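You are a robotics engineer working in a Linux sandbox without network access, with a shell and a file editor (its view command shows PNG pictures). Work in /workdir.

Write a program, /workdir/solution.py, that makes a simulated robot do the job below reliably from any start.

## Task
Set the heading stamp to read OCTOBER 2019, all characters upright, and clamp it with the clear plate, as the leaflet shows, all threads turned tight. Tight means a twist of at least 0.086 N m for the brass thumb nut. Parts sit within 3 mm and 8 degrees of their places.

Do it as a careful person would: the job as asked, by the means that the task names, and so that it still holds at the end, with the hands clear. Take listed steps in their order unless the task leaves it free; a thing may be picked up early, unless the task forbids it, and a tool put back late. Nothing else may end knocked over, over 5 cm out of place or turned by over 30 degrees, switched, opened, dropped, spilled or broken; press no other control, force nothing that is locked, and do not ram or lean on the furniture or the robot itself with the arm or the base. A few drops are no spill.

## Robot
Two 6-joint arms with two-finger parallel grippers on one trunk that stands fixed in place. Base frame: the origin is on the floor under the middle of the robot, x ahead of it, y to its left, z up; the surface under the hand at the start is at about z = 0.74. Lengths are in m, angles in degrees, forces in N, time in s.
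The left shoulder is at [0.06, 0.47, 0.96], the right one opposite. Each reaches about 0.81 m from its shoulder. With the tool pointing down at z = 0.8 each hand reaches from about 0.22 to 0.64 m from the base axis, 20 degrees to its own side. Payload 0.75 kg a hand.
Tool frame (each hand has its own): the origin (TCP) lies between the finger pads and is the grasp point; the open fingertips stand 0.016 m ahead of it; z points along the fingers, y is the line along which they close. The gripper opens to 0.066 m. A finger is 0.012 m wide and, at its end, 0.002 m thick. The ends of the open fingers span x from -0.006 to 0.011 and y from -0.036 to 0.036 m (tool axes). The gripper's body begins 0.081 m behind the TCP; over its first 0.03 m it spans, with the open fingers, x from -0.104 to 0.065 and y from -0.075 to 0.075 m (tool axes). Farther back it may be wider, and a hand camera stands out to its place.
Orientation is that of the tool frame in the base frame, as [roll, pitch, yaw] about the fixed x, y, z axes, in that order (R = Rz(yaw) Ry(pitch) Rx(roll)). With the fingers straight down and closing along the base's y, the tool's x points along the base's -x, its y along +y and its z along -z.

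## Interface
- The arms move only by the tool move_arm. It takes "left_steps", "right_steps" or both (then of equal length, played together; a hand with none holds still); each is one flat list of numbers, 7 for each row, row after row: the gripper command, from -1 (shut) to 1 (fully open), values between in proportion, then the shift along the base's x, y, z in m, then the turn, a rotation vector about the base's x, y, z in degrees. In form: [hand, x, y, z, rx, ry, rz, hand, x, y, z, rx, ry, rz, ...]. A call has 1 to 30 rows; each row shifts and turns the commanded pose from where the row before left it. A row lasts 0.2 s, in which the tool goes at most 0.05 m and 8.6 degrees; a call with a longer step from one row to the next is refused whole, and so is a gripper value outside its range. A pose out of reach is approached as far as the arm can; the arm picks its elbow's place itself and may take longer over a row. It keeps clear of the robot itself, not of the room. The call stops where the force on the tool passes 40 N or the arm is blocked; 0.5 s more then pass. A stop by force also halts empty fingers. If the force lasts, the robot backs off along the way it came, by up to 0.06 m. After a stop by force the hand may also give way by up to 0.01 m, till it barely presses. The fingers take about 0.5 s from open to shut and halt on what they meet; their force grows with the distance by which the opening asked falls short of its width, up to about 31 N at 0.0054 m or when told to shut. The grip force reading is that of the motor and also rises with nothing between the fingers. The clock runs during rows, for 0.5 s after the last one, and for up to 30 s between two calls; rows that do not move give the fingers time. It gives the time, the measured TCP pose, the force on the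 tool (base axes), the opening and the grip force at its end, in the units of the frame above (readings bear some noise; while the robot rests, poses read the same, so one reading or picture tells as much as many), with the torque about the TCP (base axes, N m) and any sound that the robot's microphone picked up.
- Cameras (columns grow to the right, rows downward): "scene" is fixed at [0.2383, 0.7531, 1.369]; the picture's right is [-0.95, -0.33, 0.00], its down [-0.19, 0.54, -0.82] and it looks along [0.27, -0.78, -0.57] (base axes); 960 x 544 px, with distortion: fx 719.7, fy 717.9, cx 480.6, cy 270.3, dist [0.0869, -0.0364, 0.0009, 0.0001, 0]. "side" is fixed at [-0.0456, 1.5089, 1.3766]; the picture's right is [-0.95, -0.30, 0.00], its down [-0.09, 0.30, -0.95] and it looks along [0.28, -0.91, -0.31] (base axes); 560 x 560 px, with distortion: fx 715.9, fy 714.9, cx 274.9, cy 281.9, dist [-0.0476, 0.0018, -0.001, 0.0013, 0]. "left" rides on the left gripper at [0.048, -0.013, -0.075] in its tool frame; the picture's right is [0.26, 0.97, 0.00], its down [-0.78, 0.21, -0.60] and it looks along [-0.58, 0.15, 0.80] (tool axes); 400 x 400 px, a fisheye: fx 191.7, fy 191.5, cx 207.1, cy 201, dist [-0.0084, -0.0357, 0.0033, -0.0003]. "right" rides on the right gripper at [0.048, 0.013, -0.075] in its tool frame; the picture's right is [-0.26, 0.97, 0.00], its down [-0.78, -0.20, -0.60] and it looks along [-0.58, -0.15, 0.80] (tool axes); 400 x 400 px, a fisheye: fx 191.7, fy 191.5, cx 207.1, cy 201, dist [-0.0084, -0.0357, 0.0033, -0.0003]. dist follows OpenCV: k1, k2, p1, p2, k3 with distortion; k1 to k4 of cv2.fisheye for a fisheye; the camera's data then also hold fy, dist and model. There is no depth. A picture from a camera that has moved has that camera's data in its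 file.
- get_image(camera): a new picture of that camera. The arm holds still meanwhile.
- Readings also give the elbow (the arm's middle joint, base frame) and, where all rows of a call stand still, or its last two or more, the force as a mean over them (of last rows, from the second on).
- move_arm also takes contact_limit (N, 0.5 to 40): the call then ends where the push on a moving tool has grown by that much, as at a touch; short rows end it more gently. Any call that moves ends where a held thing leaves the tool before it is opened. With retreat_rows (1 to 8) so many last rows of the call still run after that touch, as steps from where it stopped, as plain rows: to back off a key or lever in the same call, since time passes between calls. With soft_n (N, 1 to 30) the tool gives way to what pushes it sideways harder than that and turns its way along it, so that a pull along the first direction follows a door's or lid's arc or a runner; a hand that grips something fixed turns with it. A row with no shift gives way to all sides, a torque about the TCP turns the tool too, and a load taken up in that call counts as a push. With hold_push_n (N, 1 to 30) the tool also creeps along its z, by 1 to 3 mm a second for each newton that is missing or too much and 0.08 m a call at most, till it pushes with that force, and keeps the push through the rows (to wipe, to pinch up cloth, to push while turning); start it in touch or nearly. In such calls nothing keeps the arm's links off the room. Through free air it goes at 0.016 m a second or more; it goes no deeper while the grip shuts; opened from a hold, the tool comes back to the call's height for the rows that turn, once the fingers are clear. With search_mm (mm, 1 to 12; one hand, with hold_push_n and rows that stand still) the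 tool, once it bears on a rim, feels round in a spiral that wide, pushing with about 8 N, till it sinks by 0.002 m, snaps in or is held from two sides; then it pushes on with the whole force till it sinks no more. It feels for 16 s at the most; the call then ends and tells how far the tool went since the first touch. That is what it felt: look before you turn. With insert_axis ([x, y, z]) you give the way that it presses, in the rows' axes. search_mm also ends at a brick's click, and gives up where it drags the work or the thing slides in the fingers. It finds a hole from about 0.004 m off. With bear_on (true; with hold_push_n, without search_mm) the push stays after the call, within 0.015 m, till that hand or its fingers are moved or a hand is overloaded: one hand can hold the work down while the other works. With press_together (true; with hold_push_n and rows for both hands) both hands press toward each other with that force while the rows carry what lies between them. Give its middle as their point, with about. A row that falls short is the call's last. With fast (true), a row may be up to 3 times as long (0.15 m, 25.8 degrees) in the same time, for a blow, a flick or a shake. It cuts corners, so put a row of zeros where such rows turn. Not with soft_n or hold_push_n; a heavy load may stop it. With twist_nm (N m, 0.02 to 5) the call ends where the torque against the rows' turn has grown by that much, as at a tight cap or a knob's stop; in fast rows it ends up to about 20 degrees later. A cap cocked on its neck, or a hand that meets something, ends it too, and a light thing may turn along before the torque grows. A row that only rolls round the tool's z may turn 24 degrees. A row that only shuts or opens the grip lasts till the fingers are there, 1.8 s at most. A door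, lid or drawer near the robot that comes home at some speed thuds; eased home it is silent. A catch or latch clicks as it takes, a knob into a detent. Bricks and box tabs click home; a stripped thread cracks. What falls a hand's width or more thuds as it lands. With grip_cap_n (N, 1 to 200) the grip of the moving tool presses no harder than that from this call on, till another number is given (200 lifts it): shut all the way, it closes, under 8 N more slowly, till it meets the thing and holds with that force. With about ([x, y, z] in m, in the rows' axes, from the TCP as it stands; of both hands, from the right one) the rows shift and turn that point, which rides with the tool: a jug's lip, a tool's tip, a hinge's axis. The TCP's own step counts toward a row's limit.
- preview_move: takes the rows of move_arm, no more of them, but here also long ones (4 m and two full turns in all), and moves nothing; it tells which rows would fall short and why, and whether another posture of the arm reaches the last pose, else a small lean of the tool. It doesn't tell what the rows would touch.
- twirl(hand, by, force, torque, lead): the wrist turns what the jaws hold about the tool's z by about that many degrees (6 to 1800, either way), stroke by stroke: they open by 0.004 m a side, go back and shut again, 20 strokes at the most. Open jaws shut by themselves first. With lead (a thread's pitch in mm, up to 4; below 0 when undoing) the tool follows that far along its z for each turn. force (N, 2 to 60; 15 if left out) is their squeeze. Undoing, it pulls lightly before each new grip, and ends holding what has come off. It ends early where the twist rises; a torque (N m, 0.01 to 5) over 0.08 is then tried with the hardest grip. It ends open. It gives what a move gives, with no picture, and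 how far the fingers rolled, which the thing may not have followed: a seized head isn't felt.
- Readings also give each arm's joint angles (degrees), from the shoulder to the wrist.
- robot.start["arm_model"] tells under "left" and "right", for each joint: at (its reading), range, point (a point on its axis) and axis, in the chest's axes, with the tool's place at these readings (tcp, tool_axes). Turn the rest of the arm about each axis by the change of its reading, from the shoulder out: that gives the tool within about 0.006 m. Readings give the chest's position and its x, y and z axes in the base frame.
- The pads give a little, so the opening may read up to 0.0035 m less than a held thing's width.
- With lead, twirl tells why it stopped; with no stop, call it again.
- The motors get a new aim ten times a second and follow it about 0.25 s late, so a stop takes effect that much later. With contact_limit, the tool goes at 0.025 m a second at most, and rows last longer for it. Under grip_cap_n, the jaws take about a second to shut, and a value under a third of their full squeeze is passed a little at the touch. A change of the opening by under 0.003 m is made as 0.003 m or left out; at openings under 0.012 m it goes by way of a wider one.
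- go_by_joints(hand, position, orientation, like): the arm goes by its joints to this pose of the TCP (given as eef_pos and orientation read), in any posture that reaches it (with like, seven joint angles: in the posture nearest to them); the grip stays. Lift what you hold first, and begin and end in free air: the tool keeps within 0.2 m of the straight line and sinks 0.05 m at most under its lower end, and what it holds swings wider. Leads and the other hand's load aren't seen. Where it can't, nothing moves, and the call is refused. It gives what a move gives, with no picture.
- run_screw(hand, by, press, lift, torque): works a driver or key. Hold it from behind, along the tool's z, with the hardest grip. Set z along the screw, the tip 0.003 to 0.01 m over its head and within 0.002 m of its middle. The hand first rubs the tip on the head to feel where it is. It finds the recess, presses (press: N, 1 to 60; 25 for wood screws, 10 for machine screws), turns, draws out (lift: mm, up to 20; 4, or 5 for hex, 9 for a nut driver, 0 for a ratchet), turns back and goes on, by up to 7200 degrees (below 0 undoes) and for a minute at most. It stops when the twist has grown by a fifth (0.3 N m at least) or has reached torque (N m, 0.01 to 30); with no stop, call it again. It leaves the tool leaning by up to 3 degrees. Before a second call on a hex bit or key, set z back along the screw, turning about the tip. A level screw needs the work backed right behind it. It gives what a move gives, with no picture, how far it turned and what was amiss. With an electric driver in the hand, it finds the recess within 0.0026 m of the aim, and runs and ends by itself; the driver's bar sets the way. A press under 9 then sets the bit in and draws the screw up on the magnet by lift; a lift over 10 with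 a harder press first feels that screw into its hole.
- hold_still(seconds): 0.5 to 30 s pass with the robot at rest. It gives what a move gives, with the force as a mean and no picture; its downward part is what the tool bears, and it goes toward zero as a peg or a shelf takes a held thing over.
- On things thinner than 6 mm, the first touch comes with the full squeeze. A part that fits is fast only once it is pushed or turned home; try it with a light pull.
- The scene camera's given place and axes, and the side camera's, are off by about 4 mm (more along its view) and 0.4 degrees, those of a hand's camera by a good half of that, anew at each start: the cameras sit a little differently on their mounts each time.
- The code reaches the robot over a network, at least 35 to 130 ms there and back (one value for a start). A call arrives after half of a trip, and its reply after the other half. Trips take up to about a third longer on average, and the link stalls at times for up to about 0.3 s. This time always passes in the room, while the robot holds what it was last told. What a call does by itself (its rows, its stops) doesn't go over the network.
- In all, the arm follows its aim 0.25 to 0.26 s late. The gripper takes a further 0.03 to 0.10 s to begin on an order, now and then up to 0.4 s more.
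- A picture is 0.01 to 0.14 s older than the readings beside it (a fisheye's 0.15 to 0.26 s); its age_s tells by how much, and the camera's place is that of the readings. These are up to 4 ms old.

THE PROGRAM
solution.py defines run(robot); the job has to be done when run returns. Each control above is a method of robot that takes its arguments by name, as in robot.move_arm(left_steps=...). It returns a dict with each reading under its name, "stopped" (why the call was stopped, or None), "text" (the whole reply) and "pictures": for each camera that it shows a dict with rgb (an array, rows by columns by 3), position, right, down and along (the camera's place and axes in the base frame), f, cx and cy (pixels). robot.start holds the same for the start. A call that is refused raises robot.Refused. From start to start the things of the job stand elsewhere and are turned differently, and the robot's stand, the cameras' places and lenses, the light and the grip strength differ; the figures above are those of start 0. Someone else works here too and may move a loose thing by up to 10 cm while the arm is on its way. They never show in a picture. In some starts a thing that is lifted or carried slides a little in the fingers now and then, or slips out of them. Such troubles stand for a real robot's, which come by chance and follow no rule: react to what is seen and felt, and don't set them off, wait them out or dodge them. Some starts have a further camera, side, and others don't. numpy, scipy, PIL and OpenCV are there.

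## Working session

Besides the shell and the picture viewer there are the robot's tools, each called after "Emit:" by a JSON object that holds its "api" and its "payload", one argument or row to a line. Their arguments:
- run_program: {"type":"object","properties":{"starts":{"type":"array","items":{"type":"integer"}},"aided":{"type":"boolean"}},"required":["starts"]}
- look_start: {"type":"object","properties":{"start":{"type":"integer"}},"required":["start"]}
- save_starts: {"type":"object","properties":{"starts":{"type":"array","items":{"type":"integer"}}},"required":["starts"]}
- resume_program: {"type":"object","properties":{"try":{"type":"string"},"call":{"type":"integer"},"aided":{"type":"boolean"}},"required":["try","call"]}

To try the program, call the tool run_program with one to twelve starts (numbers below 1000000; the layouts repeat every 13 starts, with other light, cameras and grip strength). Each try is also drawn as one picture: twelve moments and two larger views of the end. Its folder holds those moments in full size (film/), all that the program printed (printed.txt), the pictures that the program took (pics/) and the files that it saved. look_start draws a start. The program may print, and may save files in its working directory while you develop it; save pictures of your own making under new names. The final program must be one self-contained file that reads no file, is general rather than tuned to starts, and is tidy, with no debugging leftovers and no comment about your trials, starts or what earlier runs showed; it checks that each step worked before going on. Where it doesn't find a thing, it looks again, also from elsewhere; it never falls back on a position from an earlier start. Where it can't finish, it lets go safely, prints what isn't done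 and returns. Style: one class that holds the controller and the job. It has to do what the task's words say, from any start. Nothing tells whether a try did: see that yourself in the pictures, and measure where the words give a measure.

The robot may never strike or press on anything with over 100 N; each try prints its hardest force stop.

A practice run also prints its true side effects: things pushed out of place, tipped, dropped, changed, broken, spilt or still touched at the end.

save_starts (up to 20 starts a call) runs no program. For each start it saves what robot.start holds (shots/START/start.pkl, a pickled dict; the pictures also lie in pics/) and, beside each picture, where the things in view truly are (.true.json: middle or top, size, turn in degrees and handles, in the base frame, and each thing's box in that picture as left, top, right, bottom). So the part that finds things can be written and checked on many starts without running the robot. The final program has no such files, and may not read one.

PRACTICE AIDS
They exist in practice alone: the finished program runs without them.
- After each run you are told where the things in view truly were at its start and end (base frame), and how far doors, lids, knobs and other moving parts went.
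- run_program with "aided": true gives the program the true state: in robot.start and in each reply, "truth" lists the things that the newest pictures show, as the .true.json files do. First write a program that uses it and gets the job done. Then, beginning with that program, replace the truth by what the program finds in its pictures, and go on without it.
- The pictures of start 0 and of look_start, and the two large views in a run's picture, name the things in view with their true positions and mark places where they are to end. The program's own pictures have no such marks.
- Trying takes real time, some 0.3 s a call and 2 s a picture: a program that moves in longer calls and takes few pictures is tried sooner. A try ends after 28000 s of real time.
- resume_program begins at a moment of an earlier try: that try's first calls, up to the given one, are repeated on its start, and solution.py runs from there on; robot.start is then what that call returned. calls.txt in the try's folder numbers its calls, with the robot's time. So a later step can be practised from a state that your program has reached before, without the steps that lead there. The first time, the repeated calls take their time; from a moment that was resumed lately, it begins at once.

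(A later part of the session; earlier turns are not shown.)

```bash
cd /workdir; cat src/e_*.py src/m_*.py
```

```text
# ---------------------------------------------------------------- the hand and its grips

CAMERA_AT = np.array([0.048, 0.0, -0.075])
PAD = np.array([0.003, 0.0, 0.011])  # the point between the pads where things are held


def box_points(box, step):
    """Points on the faces of a box."""
    axes = [np.linspace(low, high, int((high - low) / step) + 2) for low, high in np.transpose(box)]
    points = np.stack(np.meshgrid(*axes), -1).reshape(-1, 3)
    return points[np.any((points == box[0]) | (points == box[1]), 1)]


HAND_BODY = np.vstack([box_points(np.array(box), 0.016) for box in (
    ((-0.035, -0.078, -0.115), (0.035, 0.078, -0.055)), ((0.03, -0.04, -0.11), (0.068, 0.04, -0.072)),
    ((-0.128, -0.035, -0.14), (-0.03, 0.035, -0.088)), ((-0.045, -0.045, -0.24), (0.045, 0.045, -0.14)))])
FRAME_BODY = box_points(np.array(BODIES["frame"][0]) + [[0, 0, 0.002], [0, 0, 0.01]], 0.008)


def hand_points(opening):
    back, across, out, side = np.meshgrid(np.r_[0:0.03:0.004, 0.035:0.07:0.008], np.linspace(0, 1, 4), (0, 1), (-1, 1))
    x = TIP_X - 0.0051 - 0.33 * back + across * (0.0102 + 0.54 * back)
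    fingers = np.stack([x, side * (opening / 2 + out * (0.002 + 0.41 * back)), TIP_Z - back], -1)
    return np.vstack([fingers.reshape(-1, 3), HAND_BODY])


def grip_at(point, heading, lean):
    """The tool's pose in a thing's axes when the pads hold it at this point."""
    axes = pointing(heading, lean)
    return pose(point - axes @ PAD, axes)


def final_grips(kind):
    """The grips in which a thing is mounted: a nut from straight above, the others also with the hand leaning."""
    if kind == "nut":
        return [grip_at(-0.005 * UP, heading, 0) for heading in deg(np.arange(0, 360, 30))]
    depth, first = (0.011, np.pi / 2) if kind == "plate" else (0.008, 0)
    return [grip_at(-depth * UP, first + turn, lean) for turn in (0, np.pi) for lean in deg(np.arange(0, 37, 4))]


def carrying_grips(thing):
    """(cost, grip) of the grips in which a thing can be brought to another place on the table.

    Grips that miss a peg's faces or take only its top cost more; they serve at the end of the reach.
    """
    headings, leans = deg(np.arange(0, 360, 7.5)), deg(np.r_[-30:0:10, 0:56:5])
    if is_lying(thing):
        grips = [(0, grip_at([-0.0015, 0, -0.013], heading, deg(lean)))
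                 for heading, lean in ((0, 55), (0, 50), (0, 45), (np.pi, -35), (np.pi, -40), (np.pi, -45))]
        table = inverse(lying((0, 0), 0))
        grips += [(0.2, table @ grip_at((TABLE + 0.0095) * UP, heading, lean)) for heading in headings[::2] for lean in leans]
    else:
        depth = {"peg": 0.011, "nut": 0.006, "plate": 0.009}[thing.kind]
        grips = [(cost, grip_at(about(2, heading) @ point, heading, lean)) for heading in headings for lean in leans
                 for cost, point in [(0, -depth * UP)] + [(0.25, [-0.003, 0, -0.006])] * int(lean > deg(32))]
    return [(cost + 2 * askew(thing.kind, grip), grip) for cost, grip in grips]


def grip_width(kind, grip):
    return np.abs(grip[:3, 1]) @ np.ptp(BODIES["peg"][0], axis=0) if kind == "peg" else 2 * BODIES[kind][0][1][0]


def askew(kind, grip):
    """By what angle a grip misses a peg's faces."""
    return np.arccos(min(1, np.abs(grip[:3, 1]).max())) * (kind == "peg")


def lean_of(tool):
    return np.arccos(np.clip(-tool[2, 2], -1, 1))


def drawn_back(tool, distance):
    return tool @ pose([0, 0, -distance])


def raised(place, height):
    return shifted(place, height * UP)


# ---------------------------------------------------------------- the robot at work

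WORDS = "OCTOBER2019"
SAFE_LEVEL = TABLE + STUD_HEIGHT + 0.012
RUN_UP = deg([0.8, 2, -1.5, -2, -2, 2])  # joint travel before an exact move
STILL = np.zeros(6)
ANY_SIDE = (0, 0.9, -0.9, 2.5, -2.5)  # turns of the wrist for a look
EASY_REACH = 0.582  # from a shoulder, with the fingers straight down
STROKE, SHORT_STROKE, THREAD, LEAD_IN = deg(300), deg(45), 0.001, 0.003
SEATED, TIGHT = 0.06, 0.095  # twists at which a stroke ends
SEAT = STUD_HEIGHT - LEDGE - PEG_HEIGHT - SHEET  # how deep a nut goes onto its stud
RUN_DOWN = 2 * np.pi * ((SEAT - LEAD_IN) / THREAD - 0.3)  # both nuts go this far first, lest one lever the plate up


class Setback(Exception):
    """A step has not worked."""


class StampSetter:
    """Drives the two arms and does the job."""

    def __init__(self, robot):
        self.robot, self.reply = robot, None
        self.stand = make_thing("stand", np.eye(4), [((-0.3, -0.7, 0), (0.165, 0.7, 0.84))])
        self.things, self.frame, self.old_tracks, self.lost_at, self.sweeps = [], None, [], None, 0
        self.mounted, self.proofread, self.tries = [], False, collections.Counter()
        self.arms = [SimpleNamespace(
            name=hand, shoulder=robot.start["arm_model"][hand]["point"][1] + np.round(robot.start["chest position"], 3),
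            model=np.zeros(len(MODEL_SPREAD)), fingers=None, opening=FULL_OPENING,
            held=None, grip=None, parked=False, in_step=False) for hand in HANDS]
        self.take_readings(robot.start)
        for arm in self.arms:
            arm.command, arm.sag = arm.q, USUAL_SAG

    # ------------------------------------------------------------ moving

    def take_readings(self, reply):
        for arm in self.arms:
            axes = Rotation.from_euler("xyz", reply[arm.name + "_orientation"], degrees=True).as_matrix()
            arm.q = backward(arm.shoulder, pose(reply[arm.name + "_eef_pos"], axes))[0]
            arm.width = reply[arm.name + "_gripper_width"]
        self.reply = reply
        return reply

    @staticmethod
    def tool(arm):
        return tool_at(arm, arm.q)

    @staticmethod
    def joints_for(arm, tool):
        return backward(arm.shoulder + arm.model[6:9], tool)[0] - arm.model[:6]

    @staticmethod
    def reaches(arm, tool, spare=0.0):
        q, distance = backward(arm.shoulder + arm.model[6:9], tool)
        return distance < WRIST_REACH - spare and np.all((JOINT_LOW < q - arm.model[:6]) & (q - arm.model[:6] < JOINT_HIGH))

    def clearance(self, tools, points, but=()):
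        """How near points that ride on the tool come to the things around; below zero if they meet the table."""
        points = np.vstack([apply(tool, points) for tool in tools])
        if points[:, 2].min() < TABLE:
            return points[:, 2].min() - TABLE
        low = points[points[:, 2] < SAFE_LEVEL + 0.02]
        gaps = [0.03]
        for thing in self.things + [self.stand]:
            near = points if thing.kind in ("leaflet", "stand") else low[norm(low[:, :2] - thing.pose[:2, 3]) < 0.15]
            if len(near) and thing not in but:
                gaps.append(distance_to(thing, near).min())
        return min(gaps)

    @staticmethod
    def load_points(arm):
        """The hand and what it holds, in the tool's axes."""
        if arm.held is None:
            return hand_points(arm.opening)
        held = np.vstack([box_points(box, 0.02) for box in arm.held.boxes])
        return np.vstack([hand_points(arm.width), apply(inverse(arm.grip), held)])

    @staticmethod
    def grip_command(arm):
        return float(np.clip(2 * arm.opening / FULL_OPENING - 1, -1, 1))

    def send(self, arm, rows, **options):
        """Runs rows on one arm; tells whether they were stopped, which leaves its command unknown."""
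        steps = [float(value) for row in rows for value in (self.grip_command(arm), *row)]
        arm.parked = False
        if self.take_readings(self.robot.move_arm(**{arm.name + "_steps": steps}, **options))["stopped"]:
            arm.command, arm.in_step = arm.q, False
        return bool(self.reply["stopped"])

    def get_in_step(self, arm):
        """Tells the arm a whole pose, so that the command which the rows add to is known exactly."""
        arm.sag = np.clip(arm.sag, USUAL_SAG - deg(0.5), USUAL_SAG + deg(0.5))
        tool = forward(arm.shoulder, arm.q + arm.sag)
        try:
            self.take_readings(self.robot.go_by_joints(
                hand=arm.name, position=tool[:3, 3].tolist(), like=list(self.reply[arm.name + "_joint angles"]),
                orientation=Rotation.from_matrix(tool[:3, :3]).as_euler("xyz", degrees=True).tolist()))
        except self.robot.Refused as refusal:
            print("   no sync", refusal)
            return
        arm.command, arm.in_step = backward(arm.shoulder, tool)[0], not self.reply["stopped"]

    @staticmethod
    def rows_to(arm, command):
        before, after = forward(arm.shoulder, arm.command), forward(arm.shoulder, command)
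        shift, turn = after[:3, 3] - before[:3, 3], spin_of(after[:3, :3] @ before[:3, :3].T)
        count = int(max(norm(shift) / 0.045, norm(turn) / deg(8.4))) + 1
        arm.command = command
        return [np.r_[shift, np.degrees(turn)] / count] * count

    def follow(self, arm, path, rest=0, free=False, **options):
        """Runs through joint readings; each joint is aimed ahead by its sag and by what its friction swallows.

        After a move through free air, the friction's share is known and gives the sag anew;
        an unusual sag means that the arm's own command has drifted from the one noted here.
        """
        anchor, lead = arm.q, np.clip(arm.command - arm.sag - arm.q, -STICKING_LEAD, STICKING_LEAD)
        run, rows = np.zeros(6), []
        for q in path:
            step = q - anchor
            moves, sign = np.abs(step) > deg(0.07), np.sign(step)
            lead = np.where(moves, sign * np.clip(sign * lead, SLIDING_LEAD, STICKING_LEAD), lead)
            run = np.where(moves, np.where(run * step > 0, run, 0) + step, run)
            anchor = np.where(moves, q, anchor)
            rows += self.rows_to(arm, q + lead + arm.sag)
        rows += [STILL] * rest
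        for first in range(0, len(rows), 30):
            if self.send(arm, rows[first:first + 30], **options):
                raise Setback(f"the {arm.name} arm has stopped: {self.reply['stopped']}")
        if free:
            lead = np.where(np.abs(run) > 0.7 * np.abs(RUN_UP), np.sign(run) * SLIDING_LEAD, lead)
            arm.sag = np.clip(arm.command - arm.q - lead, -MOST_SAG, MOST_SAG)
            arm.in_step &= np.abs(arm.sag - USUAL_SAG).max() < deg(1.3)

    def line(self, arm, q_from, goal, stride):
        """Joint readings along a straight line; the wrist turns the way its joints allow."""
        q_to, start = self.joints_for(arm, goal), tool_at(arm, q_from)
        turn = max(np.abs(q_to - q_from)[3:].max(), norm(spin_of(goal[:3, :3] @ start[:3, :3].T)))
        count = int(max(norm(goal[:3, 3] - start[:3, 3]) / stride, turn / deg(7.5))) + 1
        path = []
        for share in np.arange(1, count + 1) / count:
            q = q_from + share * (q_to - q_from)
            tool = pose(start[:3, 3] + share * (goal[:3, 3] - start[:3, 3]), tool_at(arm, q)[:3, :3])
            straight = self.joints_for(arm, tool)
            path.append(straight if self.reaches(arm, tool, -0.003) and abs(straight[5] - q[5]) < 1 else q)
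        return path

    def path_through(self, arm, goals, stride=0.04, start=None):
        path = [arm.q if start is None else start]
        for goal in goals:
            path += self.line(arm, path[-1], goal, stride)
        return path[1:]

    def move(self, arm, *goals, stride=0.04, **options):
        self.follow(arm, self.path_through(arm, goals, stride), **options)

    def above(self, arm, tool, level, points):
        """A pose within reach over the tool's in which no point of the hand lies under the level."""
        tool = shifted(tool, UP * max(0, level - apply(tool, points)[:, 2].min()))
        while not self.reaches(arm, tool, -0.003) and norm(tool[:2, 3] - arm.shoulder[:2]) > 0.5:
            tool = shifted(tool, 0.002 * unit((arm.shoulder - tool[:3, 3]) * [1, 1, 0]))
        return tool

    def travel(self, arm, goal, rest=0):
        """Up, across on a way that is clear, and down; the other arm makes room first."""
        for other in self.arms:
            if other is not arm and not other.parked:
                self.park(other)
        self.cross(arm, goal, rest)

    def cross(self, arm, goal, rest=0):
        points, routes = self.load_points(arm), []
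        if not arm.in_step:
            self.move(arm, self.above(arm, self.tool(arm), SAFE_LEVEL, points), stride=0.02)
            self.get_in_step(arm)
        for inward, rise in itertools.product((0, 0.07, 0.15), (0, 0.04, 0.1)):
            ends = [self.above(arm, tool, SAFE_LEVEL + rise, points) for tool in (self.tool(arm), goal)]
            pulled = [shifted(end, inward * unit((arm.shoulder - end[:3, 3]) * [1, 1, 0])) for end in ends if inward]
            lift = self.path_through(arm, ends[:1], 0.02)
            across = self.path_through(arm, pulled + ends[1:], start=lift[-1])
            tools = [tool_at(arm, q) for q in across]
            lowest = min(apply(tool, points)[:, 2].min() for tool in tools) - SAFE_LEVEL + 0.018
            routes.append((min(self.clearance(tools[:-1] or tools, points), lowest), lift + across))
            if routes[-1][0] > 0.01:
                break
        path = max(routes, key=lambda route: route[0])[1]
        down = self.path_through(arm, [goal], 0.02, path[-1])
        self.follow(arm, path + path[-1:] * (len(down) > 1) + down, rest, free=True)

    def park(self, arm):
        self.cross(arm, pose([0.33, 0.95 * arm.shoulder[1], 0.98], pointing(0)))
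        arm.parked = True

    def glide(self, arm, gate, *goals, rest=1, back=drawn_back):
        """Comes in to the gate, and without a halt on to the goals.

        Joints at rest break loose in jumps, so all of them take a run-up. A glide to the gate alone makes the next one exact.
        """
        q = self.joints_for(arm, gate)
        run = q - self.joints_for(arm, back(gate, 0.025))
        run = np.where(np.abs(run) > deg(0.2), np.sign(run), np.sign(RUN_UP)) * np.maximum(np.abs(run), np.abs(RUN_UP))
        path = [q - run * share for share in (1, 1, 0.8, 0.6, 0.4, 0.2, 0)]
        self.follow(arm, path + self.path_through(arm, goals, 0.005, q), rest, free=not goals)

    def hover(self, arm, tool, back=drawn_back):
        self.travel(arm, back(tool, 0.02))
        self.glide(arm, tool, rest=3, back=back)

    def feel_down(self, arm, force, width):
        """Lets the held thing feel round for its hole and pushes it in."""
        self.send(arm, [STILL] * 3, hold_push_n=force, search_mm=width, insert_axis=[0, 0, -1])
        arm.command, arm.in_step = arm.q, False

    def set_opening(self, arm, opening):
        arm.opening = opening
        self.send(arm, [STILL])
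```

```bash
cd /workdir; cat src/n_*.py
```

```text
    # ------------------------------------------------------------ looking

    def look_pose(self, arm, target, distance, turns):
        """A tool pose from which the hand camera looks down on the target, clear of the fingers."""
        options, points = [], self.load_points(arm)
        for lean, turn in itertools.product(deg(np.arange(0, 56, 5)), turns):
            axes = pointing(bearing(target - arm.shoulder), lean) @ about(2, turn)
            sight = axes @ unit(np.array([-0.18, 0, 1]))
            tool = pose(target - sight * distance - axes @ CAMERA_AT, axes)
            if self.reaches(arm, tool):
                options.append((np.arccos(-sight[2]) + 0.1 * abs(turn), tool))
        for _, tool in sorted(options, key=lambda option: option[0]):
            if self.clearance([tool], points) > 0.012:
                return tool
        return None

    def nearest_arm(self, point):
        return min(self.arms, key=lambda arm: norm(arm.shoulder[:2] - point[:2]))

    def shoot(self, arm):
        view = make_view(self.robot.get_image(camera=arm.name)["pictures"][arm.name])
        if arm.fingers:
            hide_hand(view, mount_of(arm), arm.width)
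        if arm.held:
            hide(view, apply(inverse(arm.grip @ mount_of(arm)), corners_of(arm.held.boxes[0] + [[-0.0025], [0.0025]])), 1)
        return SimpleNamespace(arm=arm, q=arm.q, view=view)

    def shoot_from(self, arm, tool):
        arm.opening = FULL_OPENING if arm.held is None else 0.0
        self.travel(arm, tool, rest=3)
        return self.shoot(arm)

    def shoot_at(self, arm, point, distance, turns):
        for farther in (0, 0.03, 0.06):
            tool = self.look_pose(arm, point, distance + farther, turns)
            if tool is not None:
                return self.shoot_from(arm, tool)
        return None

    @staticmethod
    def camera(shot):
        return tool_at(shot.arm, shot.q) @ mount_of(shot.arm)

    def sweep(self):
        """Takes pictures of the whole table, each time from other places."""
        offset, self.sweeps = (0, 0.05, -0.05)[self.sweeps % 3], self.sweeps + 1
        for arm, ys in zip(self.arms, ((0.33, 0.18, 0.03), (-0.47, -0.32, -0.17, -0.02))):
            for row, y in enumerate(ys):
                for k, x in enumerate((0.3, 0.42, 0.54, 0.65)[::1 - 2 * (row % 2)]):
                    target = np.array([x - offset / 2, y + offset, TABLE + 0.03])
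                    tool = self.look_pose(arm, target, 0.19, [0.45 * ((row + k) % 3 - 1)])
                    if tool is not None:
                        yield self.shoot_from(arm, tool)

    def fit_fingers(self, shots):
        """Finds where each camera sits on its hand from the open fingers, which stay put in all its pictures."""
        for arm in self.arms:
            own = [shot for shot in shots if shot.arm is arm]
            view = SimpleNamespace(**vars(own[0].view))
            view.rgb = np.float32(np.percentile([shot.view.rgb for shot in own], 70, axis=0))
            told = inverse(view.pose) @ forward(arm.shoulder, own[0].q)
            arm.fingers = fit_outline(view, told, finger_marks(), dark_edge, [0.004] * 6, (9, 5, 3, 2))
            for shot in own:
                hide_hand(shot.view, mount_of(arm), FULL_OPENING)

    def survey(self):
        """Finds all things and, from the labels, how the arms differ from their readings."""
        shots = list(self.sweep())
        self.fit_fingers(shots)
        labels = [(shot, readings) for shot in shots for readings in find_labels(shot.view, self.camera(shot))]
        labels.sort(key=lambda label: norm(label[1][0].pose[:3, 3]))
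        for shot, readings in labels:
            self.note_label(shot, readings, 0.04)
        self.recalibrate(0.003)
        self.things = find_furniture([(shot.view, self.camera(shot)) for shot in shots])
        for shot, readings in labels:
            self.note_label(shot, readings)
        self.recalibrate()
        self.frame_by_edges(shots, anywhere=True)
        for shot in shots:
            self.note_loose(shot)

    def recalibrate(self, level_spread=0.0003):
        pegs = [peg for peg in self.things if peg.sightings and self.pocket_of(peg) is None]
        tracks = self.old_tracks + [(peg.pose[2, 3], peg.sightings) for peg in pegs]
        if tracks:
            places = calibrate(self.arms, [[(shot, readings[0].pose) for shot, readings in track] for _, track in tracks],
                               np.array([level for level, _ in tracks]), level_spread)
            for peg, place in zip(pegs, places[len(self.old_tracks):]):
                peg.pose[:2, 3] = place[:2, 3]

    def forget(self, thing):
        """Takes a thing out of the picture of the table; what was seen of it still serves the calibration."""
        if len(thing.sightings) > 1 and self.pocket_of(thing) is None:
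            self.old_tracks.append((thing.pose[2, 3], thing.sightings))
        thing.sightings = []
        self.things = [other for other in self.things if other is not thing]

    def note_label(self, shot, readings, same_glyph_within=0.012):
        camera, label = self.camera(shot), readings[0]
        seen = camera @ label.pose
        racked = any(distance_to(rack, [*seen[:2, 3], TABLE + 0.01]) < 0 for rack in self.things if rack.kind == "rack")
        framed = self.frame is not None and distance_to(self.frame, [*seen[:2, 3], TABLE + 0.01]) < 0
        level = TABLE + PEG_HEIGHT + RACK_FLOOR * racked + LEDGE * framed
        place = standing(on_level(camera, label.pose[:3, 3], level), yaw_of(seen), level)
        near = [(gap, peg) for peg in self.things if peg.glyph and (gap := norm(peg.pose[:2, 3] - place[:2, 3]))
                < (same_glyph_within if peg.glyph == label.glyph else 0.012)]
        gap, peg = min(near, key=lambda item: item[0]) if near else (0, None)
        distance = norm(label.pose[:3, 3])
        if peg is None:
            peg = make_thing("peg", place, votes={})
        elif distance < 0.16 and same_glyph_within < 0.02 and (
                gap > 0.004 or abs(wrap(yaw_of(place) - yaw_of(peg.pose), np.pi / 2)) > deg(8)):
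            self.forget(peg)
            peg = make_thing("peg", place, votes={})
        if peg not in self.things:
            self.things.append(peg)
        peg.sightings = peg.sightings + [(shot, readings)]
        self.vote(peg, camera, readings, place if distance < max(0.16, peg.distance) else peg.pose)
        peg.distance, peg.shot = min(distance, peg.distance), shot

    @staticmethod
    def vote(peg, camera, readings, place):
        """Adds a picture's say on a peg's glyph and on which way is up; votes count quarter turns from its pose."""
        def quarters(yaw):
            return round((yaw - yaw_of(peg.pose)) / (np.pi / 2)) % 4

        weight = (0.15 / norm(readings[0].pose[:3, 3])) ** 5
        for key, score in {(reading.glyph, quarters(yaw_of(camera @ reading.pose))): reading.score
                           for reading in readings[::-1]}.items():
            peg.votes[key] = peg.votes.get(key, 0) + weight * max(0, score - readings[0].score + 0.1)
        peg.glyph, turn = max(peg.votes, key=peg.votes.get)
        peg.votes = {(glyph, (quarter - turn) % 4): vote for (glyph, quarter), vote in peg.votes.items()}
        peg.pose = place @ pose([0, 0, 0], about(2, (turn - quarters(yaw_of(place))) * np.pi / 2))

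    def note_loose(self, shot):
        camera = self.camera(shot)
        known = [thing for thing in self.things if thing.glyph or thing.kind in ("rack", "leaflet", "frame")]
        for found in find_loose(shot.view, camera, known):
            found.distance, found.shot = norm(found.pose[:3, 3] - camera[:3, 3]) + 0.1 * (not found.sure), shot
            same = [thing for thing in self.things if thing.kind == found.kind and not thing.glyph
                    and norm(middle_of(thing) - middle_of(found)) < (0.05 if found.kind == "plate" else 0.014)]
            if not same:
                self.things.append(found)
            elif found.distance < max(0.18, same[0].distance):
                vars(same[0]).update(vars(found))
            else:
                same[0].shot = shot

    def note(self, shot):
        """Brings what is known of the table up to date with a picture."""
        labels = find_labels(shot.view, self.camera(shot))
        self.frame_by_labels(shot, labels)
        for readings in labels:
            self.note_label(shot, readings)
        self.note_loose(shot)
        return shot

    def look(self, arm):
        return self.note(self.shoot(arm))

    def look_at(self, arm, point, distance=0.14, turns=ANY_SIDE):
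        shot = self.shoot_at(arm, point, distance, turns)
        return shot and self.note(shot)

    def confirm(self, thing):
        """Takes a close look at a thing, if need be from several sides; forgets it if it is not there."""
        point = middle_of(thing) if is_lying(thing) else thing.pose[:3, 3]
        for turns in (ANY_SIDE, (1.6, 2.6), (-1.6, -2.6)):
            shot = self.look_at(self.nearest_arm(point), point, turns=turns)
            if thing not in self.things:
                return False
            if shot and thing.shot is shot and thing.sure:
                return True
        self.forget(thing)
        self.lost_at = point
        return False

    # ------------------------------------------------------------ the frame

    def pocket_pose(self, k):
        return self.frame.pose @ pose(POCKETS[k] + (PEG_HEIGHT + LEDGE) * UP)

    def pocket_of(self, thing):
        if self.frame is None or not thing.glyph:
            return None
        gaps = norm((apply(self.frame.pose, POCKETS) - thing.pose[:3, 3])[:, :2])
        return int(np.argmin(gaps)) if gaps.min() < 0.007 else None

    def is_set(self, peg):
        k = self.pocket_of(peg)
        return k is not None and peg.glyph == WORDS[k] and abs(wrap(yaw_of(peg.pose) - yaw_of(self.frame.pose))) < deg(10)

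    def riders(self):
        """The things that move along with the frame."""
        return [thing for thing in self.things if thing is not self.frame and thing.kind in ("peg", "plate", "nut")
                and np.all(np.abs(apply(inverse(self.frame.pose), thing.pose[:3, 3])[:2]) < [0.098, 0.033])]

    def put_frame(self, place):
        if self.frame is None:
            self.frame = make_thing("frame", place)
            self.things.append(self.frame)
        print("   frame", np.round((inverse(self.frame.pose) @ place)[:2, 3] * 1e3, 1), round(np.degrees(wrap(yaw_of(place) - yaw_of(self.frame.pose))), 2))
        for thing in self.riders():
            thing.pose = place @ inverse(self.frame.pose) @ thing.pose
        self.frame.pose = place

    def frame_by_labels(self, shot, labels):
        """Corrects the frame's pose from the pegs set in it; tells whether enough of them show."""
        camera, filled = self.camera(shot), [self.pocket_of(peg) for peg in self.things if self.is_set(peg)]
        pairs = [(POCKETS[k], on_level(camera, label.pose[:3, 3], TABLE + LEDGE + PEG_HEIGHT), yaw_of(camera @ label.pose))
                 for label, *_ in labels for k in filled if WORDS[k] == label.glyph]
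        agreeing = [[(pocket, seen) for pocket, seen, _ in pairs if norm(about(2, yaw) @ (pocket - start) - (seen - at)) < 0.005]
                    for start, at, yaw in pairs]
        if max(map(len, agreeing), default=0) < 3:
            return False
        pockets, seen = np.array(max(agreeing, key=len)).transpose(1, 0, 2)
        spokes = [(points - points.mean(0))[:, :2] @ [1, 1j] for points in (pockets @ self.frame.pose[:3, :3].T, seen)]
        turn = np.vdot(*spokes)
        yaw = yaw_of(self.frame.pose) + np.angle(turn + 0.004 * (abs(np.angle(turn)) < deg(1.2)))
        self.put_frame(standing(seen.mean(0) - about(2, yaw) @ pockets.mean(0), yaw))
        return True

    def frame_by_edges(self, shots, anywhere=False):
        """Takes the frame's pose from the best fit of its edges; it takes a better fit to believe that it has moved."""
        fits = []
        for shot in shots:
            camera = self.camera(shot)
            guesses = ([self.frame.pose] if self.frame else []) + (frame_guesses(shot.view, camera) if anywhere else [])
            if guesses:
                fit = best_frame_fit(without(shot.view, camera, [peg for peg in self.things if peg.glyph]), camera, guesses)
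                stayed = self.frame and norm(apply(fit.pose, POCKETS) - apply(self.frame.pose, POCKETS)).max() < 0.006
                if (fit.hits > 40 and fit.score > 0.45) if stayed else (fit.hits > 130 and fit.score > 0.64):
                    fits.append(fit)
        if fits:
            self.put_frame(max(fits, key=merit).pose)
        return bool(fits)

    def check_frame(self, shot, anywhere=False):
        """Corrects the frame's pose from a picture; tells whether it shows there."""
        by_labels = self.frame_by_labels(shot, find_labels(shot.view, self.camera(shot)))
        if by_labels and self.mounted:
            return True
        return self.frame_by_edges([shot], anywhere and not by_labels) or by_labels

    def view_frame(self, arm):
        """Looks at the whole frame from above, if need be all over the table; gives the picture."""
        for distance, turns in ((0.17, (0, 0.9, -0.9)), (0.24, (1.6, -1.6)), (0.3, (0, 0.9, -0.9))):
            shot = self.shoot_at(arm, raised(self.frame.pose, 0.03)[:3, 3], distance, turns)
            if shot and self.check_frame(shot, anywhere=True):
                return shot
        return self.look_for_frame()

    def look_for_frame(self):
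        for shot in self.sweep():
            if self.check_frame(shot, anywhere=True):
                return shot
        raise Setback("the frame can't be found")

    def hover_over_frame(self, arm, goal):
        """Hovers at goal(), which goes with the frame, and makes sure of the frame from there; gives the picture."""
        for _ in range(4):
            tool = goal()
            if not self.reaches(arm, tool, -0.003):
                raise Setback("the frame has moved out of reach")
            self.hover(arm, tool, raised)
            shot = self.shoot(arm)
            if not self.check_frame(shot):
                self.view_frame(arm)
                if norm(goal() - tool).max() < 0.02:
                    self.hover(arm, goal(), raised)
                    return self.shoot(arm)
            elif norm(goal()[:3, 3] - tool[:3, 3]) < 0.005:
                return shot
        raise Setback("the frame doesn't stay put")
```

```bash
cd /workdir; cat src/o_*.py
```

```text
    # ------------------------------------------------------------ planning

    def strain(self, arm, tool):
        """How awkward a pose is for an arm: by the hand's lean, by stretch and by roll; infinite out of reach."""
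        if not (self.reaches(arm, tool) and self.reaches(arm, raised(tool, 0.04), -0.003)):
            return np.inf
        q, reach = backward(arm.shoulder, tool)
        return lean_of(tool) + 15 * max(0, reach - 0.575) + 0.02 * abs(q[5])

    @staticmethod
    def swept(thing, place, grip):
        """Points that the open hand passes on the last of its way to a grip."""
        points = hand_points(grip_width(thing.kind, grip) + 0.01)
        return np.vstack([apply(drawn_back(place @ grip, distance), points) for distance in (0, 0.015, 0.04)])

    def room_for(self, arm, thing, place, grip, but=()):
        """How clear the open hand keeps of other things on its way to this grip, or None if it can't get there."""
        if lean_of(place @ grip) > deg(58) or not self.reaches(arm, place @ grip):
            return None
        gap = self.clearance([np.eye(4)], self.swept(thing, place, grip), [thing, *but])
        return gap if gap > -0.0015 else None

    def ways_to_take(self, thing, options=None, but=()):
        """(cost, arm, grip) of those options in which a thing can be taken where it is, the best first."""
        options = options or [(cost, arm, grip) for cost, grip in carrying_grips(thing) for arm in self.arms]
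        ways = [(cost + self.strain(arm, thing.pose @ grip) + 150 * max(0, 0.006 - gap), arm, grip)
                for cost, arm, grip in options if (gap := self.room_for(arm, thing, thing.pose, grip, but)) is not None]
        return sorted((way for way in ways if way[0] < np.inf), key=lambda way: way[0])

    def ways_to_mount(self, kind, goals):
        """(cost, arm, grip) of the easier ways to bring a kind of thing to one of the goals."""
        ways = [(min(self.strain(arm, goal @ grip) for goal in goals), arm, grip) for arm in self.arms for grip in final_grips(kind)]
        best = min(way[0] for way in ways)
        if best == np.inf:
            raise Setback(f"the place of the {kind} is out of reach")
        return sorted((way for way in ways if way[0] < best + 0.25), key=lambda way: way[0])

    def free_spots(self, thing, near):
        """Places on the table with room all round for a thing, those nearest to a point first."""
        spots = flat_grid(0.16, 0.42, 0.02).reshape(-1, 3) + [0.38, 0, TABLE + 0.005]
        others = [other for other in self.things if other is not thing]
        room = np.min([distance_to(other, spots) for other in others] + [spots[:, 0] - NEAR_EDGE + 0.015], 0)
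        spots = spots[room > (0.045 if thing.kind == "plate" else 0.035)]
        return spots[np.argsort(norm(spots[:, :2] - near[:2]))]

    def fits_in(self, thing, place, gap):
        body = np.vstack([box_points(box, 0.02) for box in thing.boxes])
        return self.clearance([raised(place, 0.001)], body, [thing]) > gap and apply(place, body)[:, 0].min() > NEAR_EDGE

    def place_for(self, arm, thing, grip, put, spots, useful):
        """The first pose on these spots in which an arm can set a thing down, and which is useful."""
        lean = lean_of(put(np.zeros(3), 0) @ grip)
        spots = spots[norm(spots[:, :2] - arm.shoulder[:2]) < WRIST_REACH - 0.012 + WRIST_TO_TCP * np.sin(lean)]
        for spot, yaw in itertools.product(spots[:200 * (lean < deg(58))], deg(np.arange(0, 360, 30))):
            place = put(spot, yaw)
            if (self.reaches(arm, place @ grip, 0.012) and abs(self.joints_for(arm, place @ grip)[3]) < 0.7 and useful(place)
                    and (self.room_for(arm, thing, place, grip) or 0) > 0.008 and self.fits_in(thing, place, 0.012)):
                return place
        return None

    def stopover(self, thing, near, useful):
        """An arm, a grip and a useful place on the table to bring a thing to, or None.

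        A peg on its side that can't be stood up at once is laid where it can.
        """
        def can_stand_up(place):
            return any(self.reaches(arm, place @ grip, 0.04) and self.room_for(arm, thing, place, grip)
                       for arm in self.arms for grip in raising)

        spots, stand = self.free_spots(thing, near), functools.partial(upright, thing.kind)
        choices = [(stand, useful, self.ways_to_take(thing))]
        if is_lying(thing):
            raising = [grip for cost, grip in carrying_grips(thing) if cost < 0.1]
            ways = self.ways_to_take(thing, list(itertools.product([0], self.arms, raising)))
            choices = [(stand, useful, ways), (stand, lambda place: True, ways), (lying, can_stand_up, choices[0][2])]
        for put, good, ways in choices:
            for _, arm, grip in ways[:10]:
                place = self.place_for(arm, thing, grip, put, spots, good)
                if place is not None:
                    return arm, grip, place
        return None

    def loose_parts(self):
        """The things that are yet to be mounted; nothing else may be moved."""
        return [thing for thing in self.things if thing not in self.mounted and (
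            thing.kind in ("plate", "nut") or thing.kind == "peg" and (thing.glyph or "?") in WORDS + "?" and not self.is_set(thing))]

    def blockers(self, thing):
        """Loose parts that keep the hand from a thing; first those that block the easiest way."""
        parts, ways = [part for part in self.loose_parts() if part is not thing], []
        for cost, _, grip in self.ways_to_take(thing, but=parts):
            points = self.swept(thing, thing.pose, grip)
            blocking = [part for part in parts if distance_to(part, points).min() < 0.002]
            ways.append((cost + 0.5 * len(blocking), blocking))
        return list(dict.fromkeys(part for _, blocking in sorted(ways, key=lambda way: way[0]) for part in blocking))

    # ------------------------------------------------------------ taking and setting down

    def take(self, arm, thing, grip):
        """Looks at a thing once more from just above, and grips it."""
        planned, hover = thing.pose.copy(), drawn_back(thing.pose @ grip, 0.04)
        oblique = lean_of(hover) > deg(21)
        if oblique and not self.confirm(thing):
            raise Setback(f"the {thing.kind} isn't where it was")
        arm.opening = FULL_OPENING
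        self.hover(arm, hover)
        if not oblique and self.look(arm) is not thing.shot and not (thing in self.things and self.confirm(thing)):
            raise Setback(f"the {thing.kind} isn't where it was")
        turn = wrap(yaw_of(thing.pose @ inverse(planned)), np.pi if thing.kind == "plate" else 2 * np.pi) * (thing.kind != "nut")
        thing.pose = pose(thing.pose[:3, 3], about(2, turn) @ planned[:3, :3])
        room = self.room_for(arm, thing, planned, grip)
        if norm(thing.pose[:3, 3] - planned[:3, 3]) > 0.008 or abs(turn) > deg(10) or room is None:
            raise Setback(f"things have moved around the {thing.kind}")
        if norm(self.tool(arm)[:3, 3] - hover[:3, 3]) > 0.01:
            arm.opening = FULL_OPENING
            self.hover(arm, hover)
        tool, width = thing.pose @ grip, grip_width(thing.kind, grip)
        wide = arm.opening = width + float(np.clip(2 * room + 0.004, 0.009, 0.016))
        self.descend(arm, tool)
        self.set_opening(arm, 0.0)
        print("   took", arm.name, thing.kind, thing.glyph, "width", arm.width, "lean", round(np.degrees(lean_of(tool))), "room", round(room, 3))
        if not 0.012 < arm.width < width + 0.002:
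            self.let_go(arm, wide)
            thing.distance = 1.0
            raise Setback(f"the fingers have missed the {thing.kind}")
        self.forget(thing)
        arm.held, arm.grip = thing, self.squeezed(thing, grip, inverse(thing.pose) @ self.tool(arm))

    @staticmethod
    def squeezed(thing, planned, reached):
        """The grip once the pads have centred a thing and laid its faces to theirs."""
        off = inverse(planned) @ reached
        turn = spin_of(off[:3, :3]) * [0, 1, thing.kind == "plate"]
        return planned @ pose(PAD + (apply(off, PAD) - PAD) * [1, 0, 1], spin(turn)) @ pose(-PAD)

    def descend(self, arm, tool):
        """Brings the open fingers to their grip; a near miss is allowed for at the next try."""
        aim = tool
        for _ in range(3):
            self.glide(arm, drawn_back(aim, 0.018), aim)
            miss = apply(self.tool(arm), PAD) - apply(tool, PAD)
            print("   descended", np.round(miss * 1e3, 1))
            if norm(miss) < 0.003:
                return
            aim = shifted(tool, -0.7 * miss * (norm(miss) < 0.005))
            self.move(arm, drawn_back(tool, 0.03), stride=0.008)
            self.glide(arm, drawn_back(aim, 0.018))
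        raise Setback("the fingers don't get down to their grip")

    def let_go(self, arm, opening):
        self.set_opening(arm, opening)
        self.move(arm, drawn_back(self.tool(arm), 0.035), stride=0.008, rest=3)

    def release(self, arm, place):
        thing, arm.held = arm.held, None
        thing.pose, thing.distance = place, 1.0
        self.things.append(thing)
        self.let_go(arm, arm.width + 0.013)

    def set_down(self, arm, place):
        tool = place @ arm.grip
        self.travel(arm, raised(tool, 0.02))
        self.glide(arm, raised(tool, 0.008), back=raised)
        self.glide(arm, raised(tool, 0.008), raised(tool, -0.0015), back=raised)
        reached = self.tool(arm) @ inverse(arm.grip)
        print("   set down", np.round(place[:2, 3], 3), np.round((reached[:3, 3] - place[:3, 3]) * 1e3, 1))
        if arm.held.kind == "peg" and not arm.held.glyph and place[2, 2] > 0.5:
            arm.held.glyph, arm.held.votes = "?", {}
        self.release(arm, pose([*reached[:2, 3], place[2, 3]], place[:3, :3]))

    def carry(self, thing, arm, grip, place):
        """Brings a thing to another place on the table, after a look that this is free."""
        self.look_at(arm, np.r_[place[:2, 3], TABLE + 0.02], 0.17)
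        if thing not in self.things or not self.fits_in(thing, place, 0.008):
            raise Setback(f"things have moved where the {thing.kind} is to go")
        self.take(arm, thing, grip)
        self.set_down(arm, place)
        if thing.glyph == "?" or is_lying(thing) or askew(thing.kind, grip) > 0.1:
            self.confirm(thing)

    def move_aside(self, parts, *away_from):
        """Takes the first of these parts that can be had, or one that blocks them, well away from some poses."""
        points = np.array(away_from)[:, :3, 3]
        for _ in range(2):
            for part in parts:
                plan = self.stopover(part, np.r_[0.3, points[0, 1], TABLE], lambda place: norm(place[:3, 3] - points).min() > 0.19)
                if plan:
                    return self.carry(part, *plan)
            parts = [blocker for part in parts for blocker in self.blockers(part)]
        raise Setback("no way is free for the hand")

    def fetch(self, thing, goals):
        """Takes a thing in a grip in which it can be mounted and gives the arm, or brings it a step nearer to that."""
        def mountable(place):
            return any(self.reaches(arm, place @ grip, 0.01) and (self.room_for(arm, thing, place, grip) or 0) > 0.004
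                       for _, arm, grip in mounts[:6])

        mounts = self.ways_to_mount(thing.kind, goals)
        for _, arm, grip in [] if is_lying(thing) else self.ways_to_take(thing, mounts)[:1]:
            self.take(arm, thing, grip)
            return arm
        if not is_lying(thing) or self.confirm(thing):
            plan = self.stopover(thing, goals[0][:3, 3], mountable)
            if plan:
                self.carry(thing, *plan)
            else:
                self.move_aside(self.blockers(thing), thing.pose)
        return None

    def empty_hand(self, arm):
        """After a setback: sets down what the hand still holds, or notes where it has lost it."""
        thing, here = arm.held, self.tool(arm)[:3, 3]
        self.set_opening(arm, 0.0)
        if arm.width < 0.004:
            arm.held, self.lost_at = None, here
            return
        put = lying if thing.kind == "peg" and lean_of(arm.grip) > deg(58) else functools.partial(upright, thing.kind)
        place = self.place_for(arm, thing, arm.grip, put, self.free_spots(thing, here), lambda place: True)
        if place is None:
            raise Setback(f"there is no room to set the {thing.kind} down")
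        self.set_down(arm, place)
        self.confirm(thing)

    def look_for(self, found):
        """Looks round where a thing was last missed, then all over the table, till found() gives something."""
        ring = [] if self.lost_at is None else [(0, 0), (-0.08, 0), (0, 0.09), (0.08, 0), (0, -0.09)]
        for shift in ring:
            point = np.r_[self.lost_at[:2] + shift, TABLE + 0.02]
            self.look_at(self.nearest_arm(point), point, 0.2)
            if found():
                return
        self.lost_at = None
        for shot in self.sweep():
            self.note(shot)
            if found():
                return
        raise Setback("a part can't be found")

    # ------------------------------------------------------------ pegs

    def insert(self, arm, k):
        """Lowers the held peg till its rubber is in the pocket's mouth, and lets it feel its way from there."""
        def goal(height):
            return raised(self.pocket_pose(k), height - LEDGE) @ arm.grip

        def foot():
            return apply(inverse(self.pocket_pose(k)) @ self.tool(arm) @ inverse(arm.grip), -PEG_HEIGHT * UP) + (PEG_HEIGHT + LEDGE) * UP

        gate, peg = PEG_HEIGHT + 0.007, arm.held
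        for _ in range(2):
            self.hover_over_frame(arm, lambda: goal(gate + 0.003))
            self.glide(arm, goal(gate), goal(0.01), back=raised)
            print("   peck", k, round(np.degrees(lean_of(self.tool(arm)))), np.round(foot() * 1e3, 1), self.reply[arm.name + "_wrist_force"])
            t = self.reply["time_s"]
            self.feel_down(arm, 8, 3)
            print("   search", np.round(foot() * 1e3, 1), round(self.reply["time_s"] - t), (self.reply["stopped"] or "")[30:60])
            if foot()[2] < 0.009:
                self.release(arm, self.pocket_pose(k))
                if self.look(arm) is not peg.shot and peg in self.things:
                    self.confirm(peg)
                return
        raise Setback("the peg won't go into its pocket")

    def pegs_for(self, glyph):
        """The pegs that may show a glyph: those read so, then doubtful ones, then those on their sides."""
        def say(peg):
            return max([0] + [vote for key, vote in peg.votes.items() if key[0] == glyph]) / max([1e-9, *peg.votes.values()])

        loose = [peg for peg in self.things if peg.kind == "peg" and not self.is_set(peg)]
        read = [peg for peg in loose if peg.glyph == glyph or peg.glyph and (not peg.votes or say(peg) > 0.3 and peg.distance > 0.16)]
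        return (sorted(read, key=lambda peg: (peg.glyph != glyph, -say(peg), norm(peg.pose[:3, 3] - self.frame.pose[:3, 3])))
                + sorted((peg for peg in loose if not peg.glyph), key=lambda peg: not peg.sure))

    def set_peg(self, k):
        wrong = [peg for peg in self.things if self.pocket_of(peg) == k]
        if wrong:
            if self.confirm(wrong[0]) and not self.is_set(wrong[0]):
                self.move_aside(wrong, wrong[0].pose)
            return
        if not self.pegs_for(WORDS[k]):
            self.look_for(lambda: self.pegs_for(WORDS[k]))
        peg = self.pegs_for(WORDS[k])[0]
        if peg.glyph not in (None, WORDS[k]):
            self.confirm(peg)
        elif arm := self.fetch(peg, [self.pocket_pose(k)]):
            self.insert(arm, k)
            self.recalibrate()

    def read_words(self):
        """Reads all set pegs once more before the plate covers them."""
        middle = raised(self.frame.pose, PEG_HEIGHT)[:3, 3]
        shot = self.look_at(self.nearest_arm(middle), middle, 0.15)
        for peg in [peg for peg in self.things if self.is_set(peg) and peg.shot is not shot]:
            if peg.shot is not shot:
                self.confirm(peg)
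        self.proofread = all(map(self.pocket_done, range(len(WORDS))))
```

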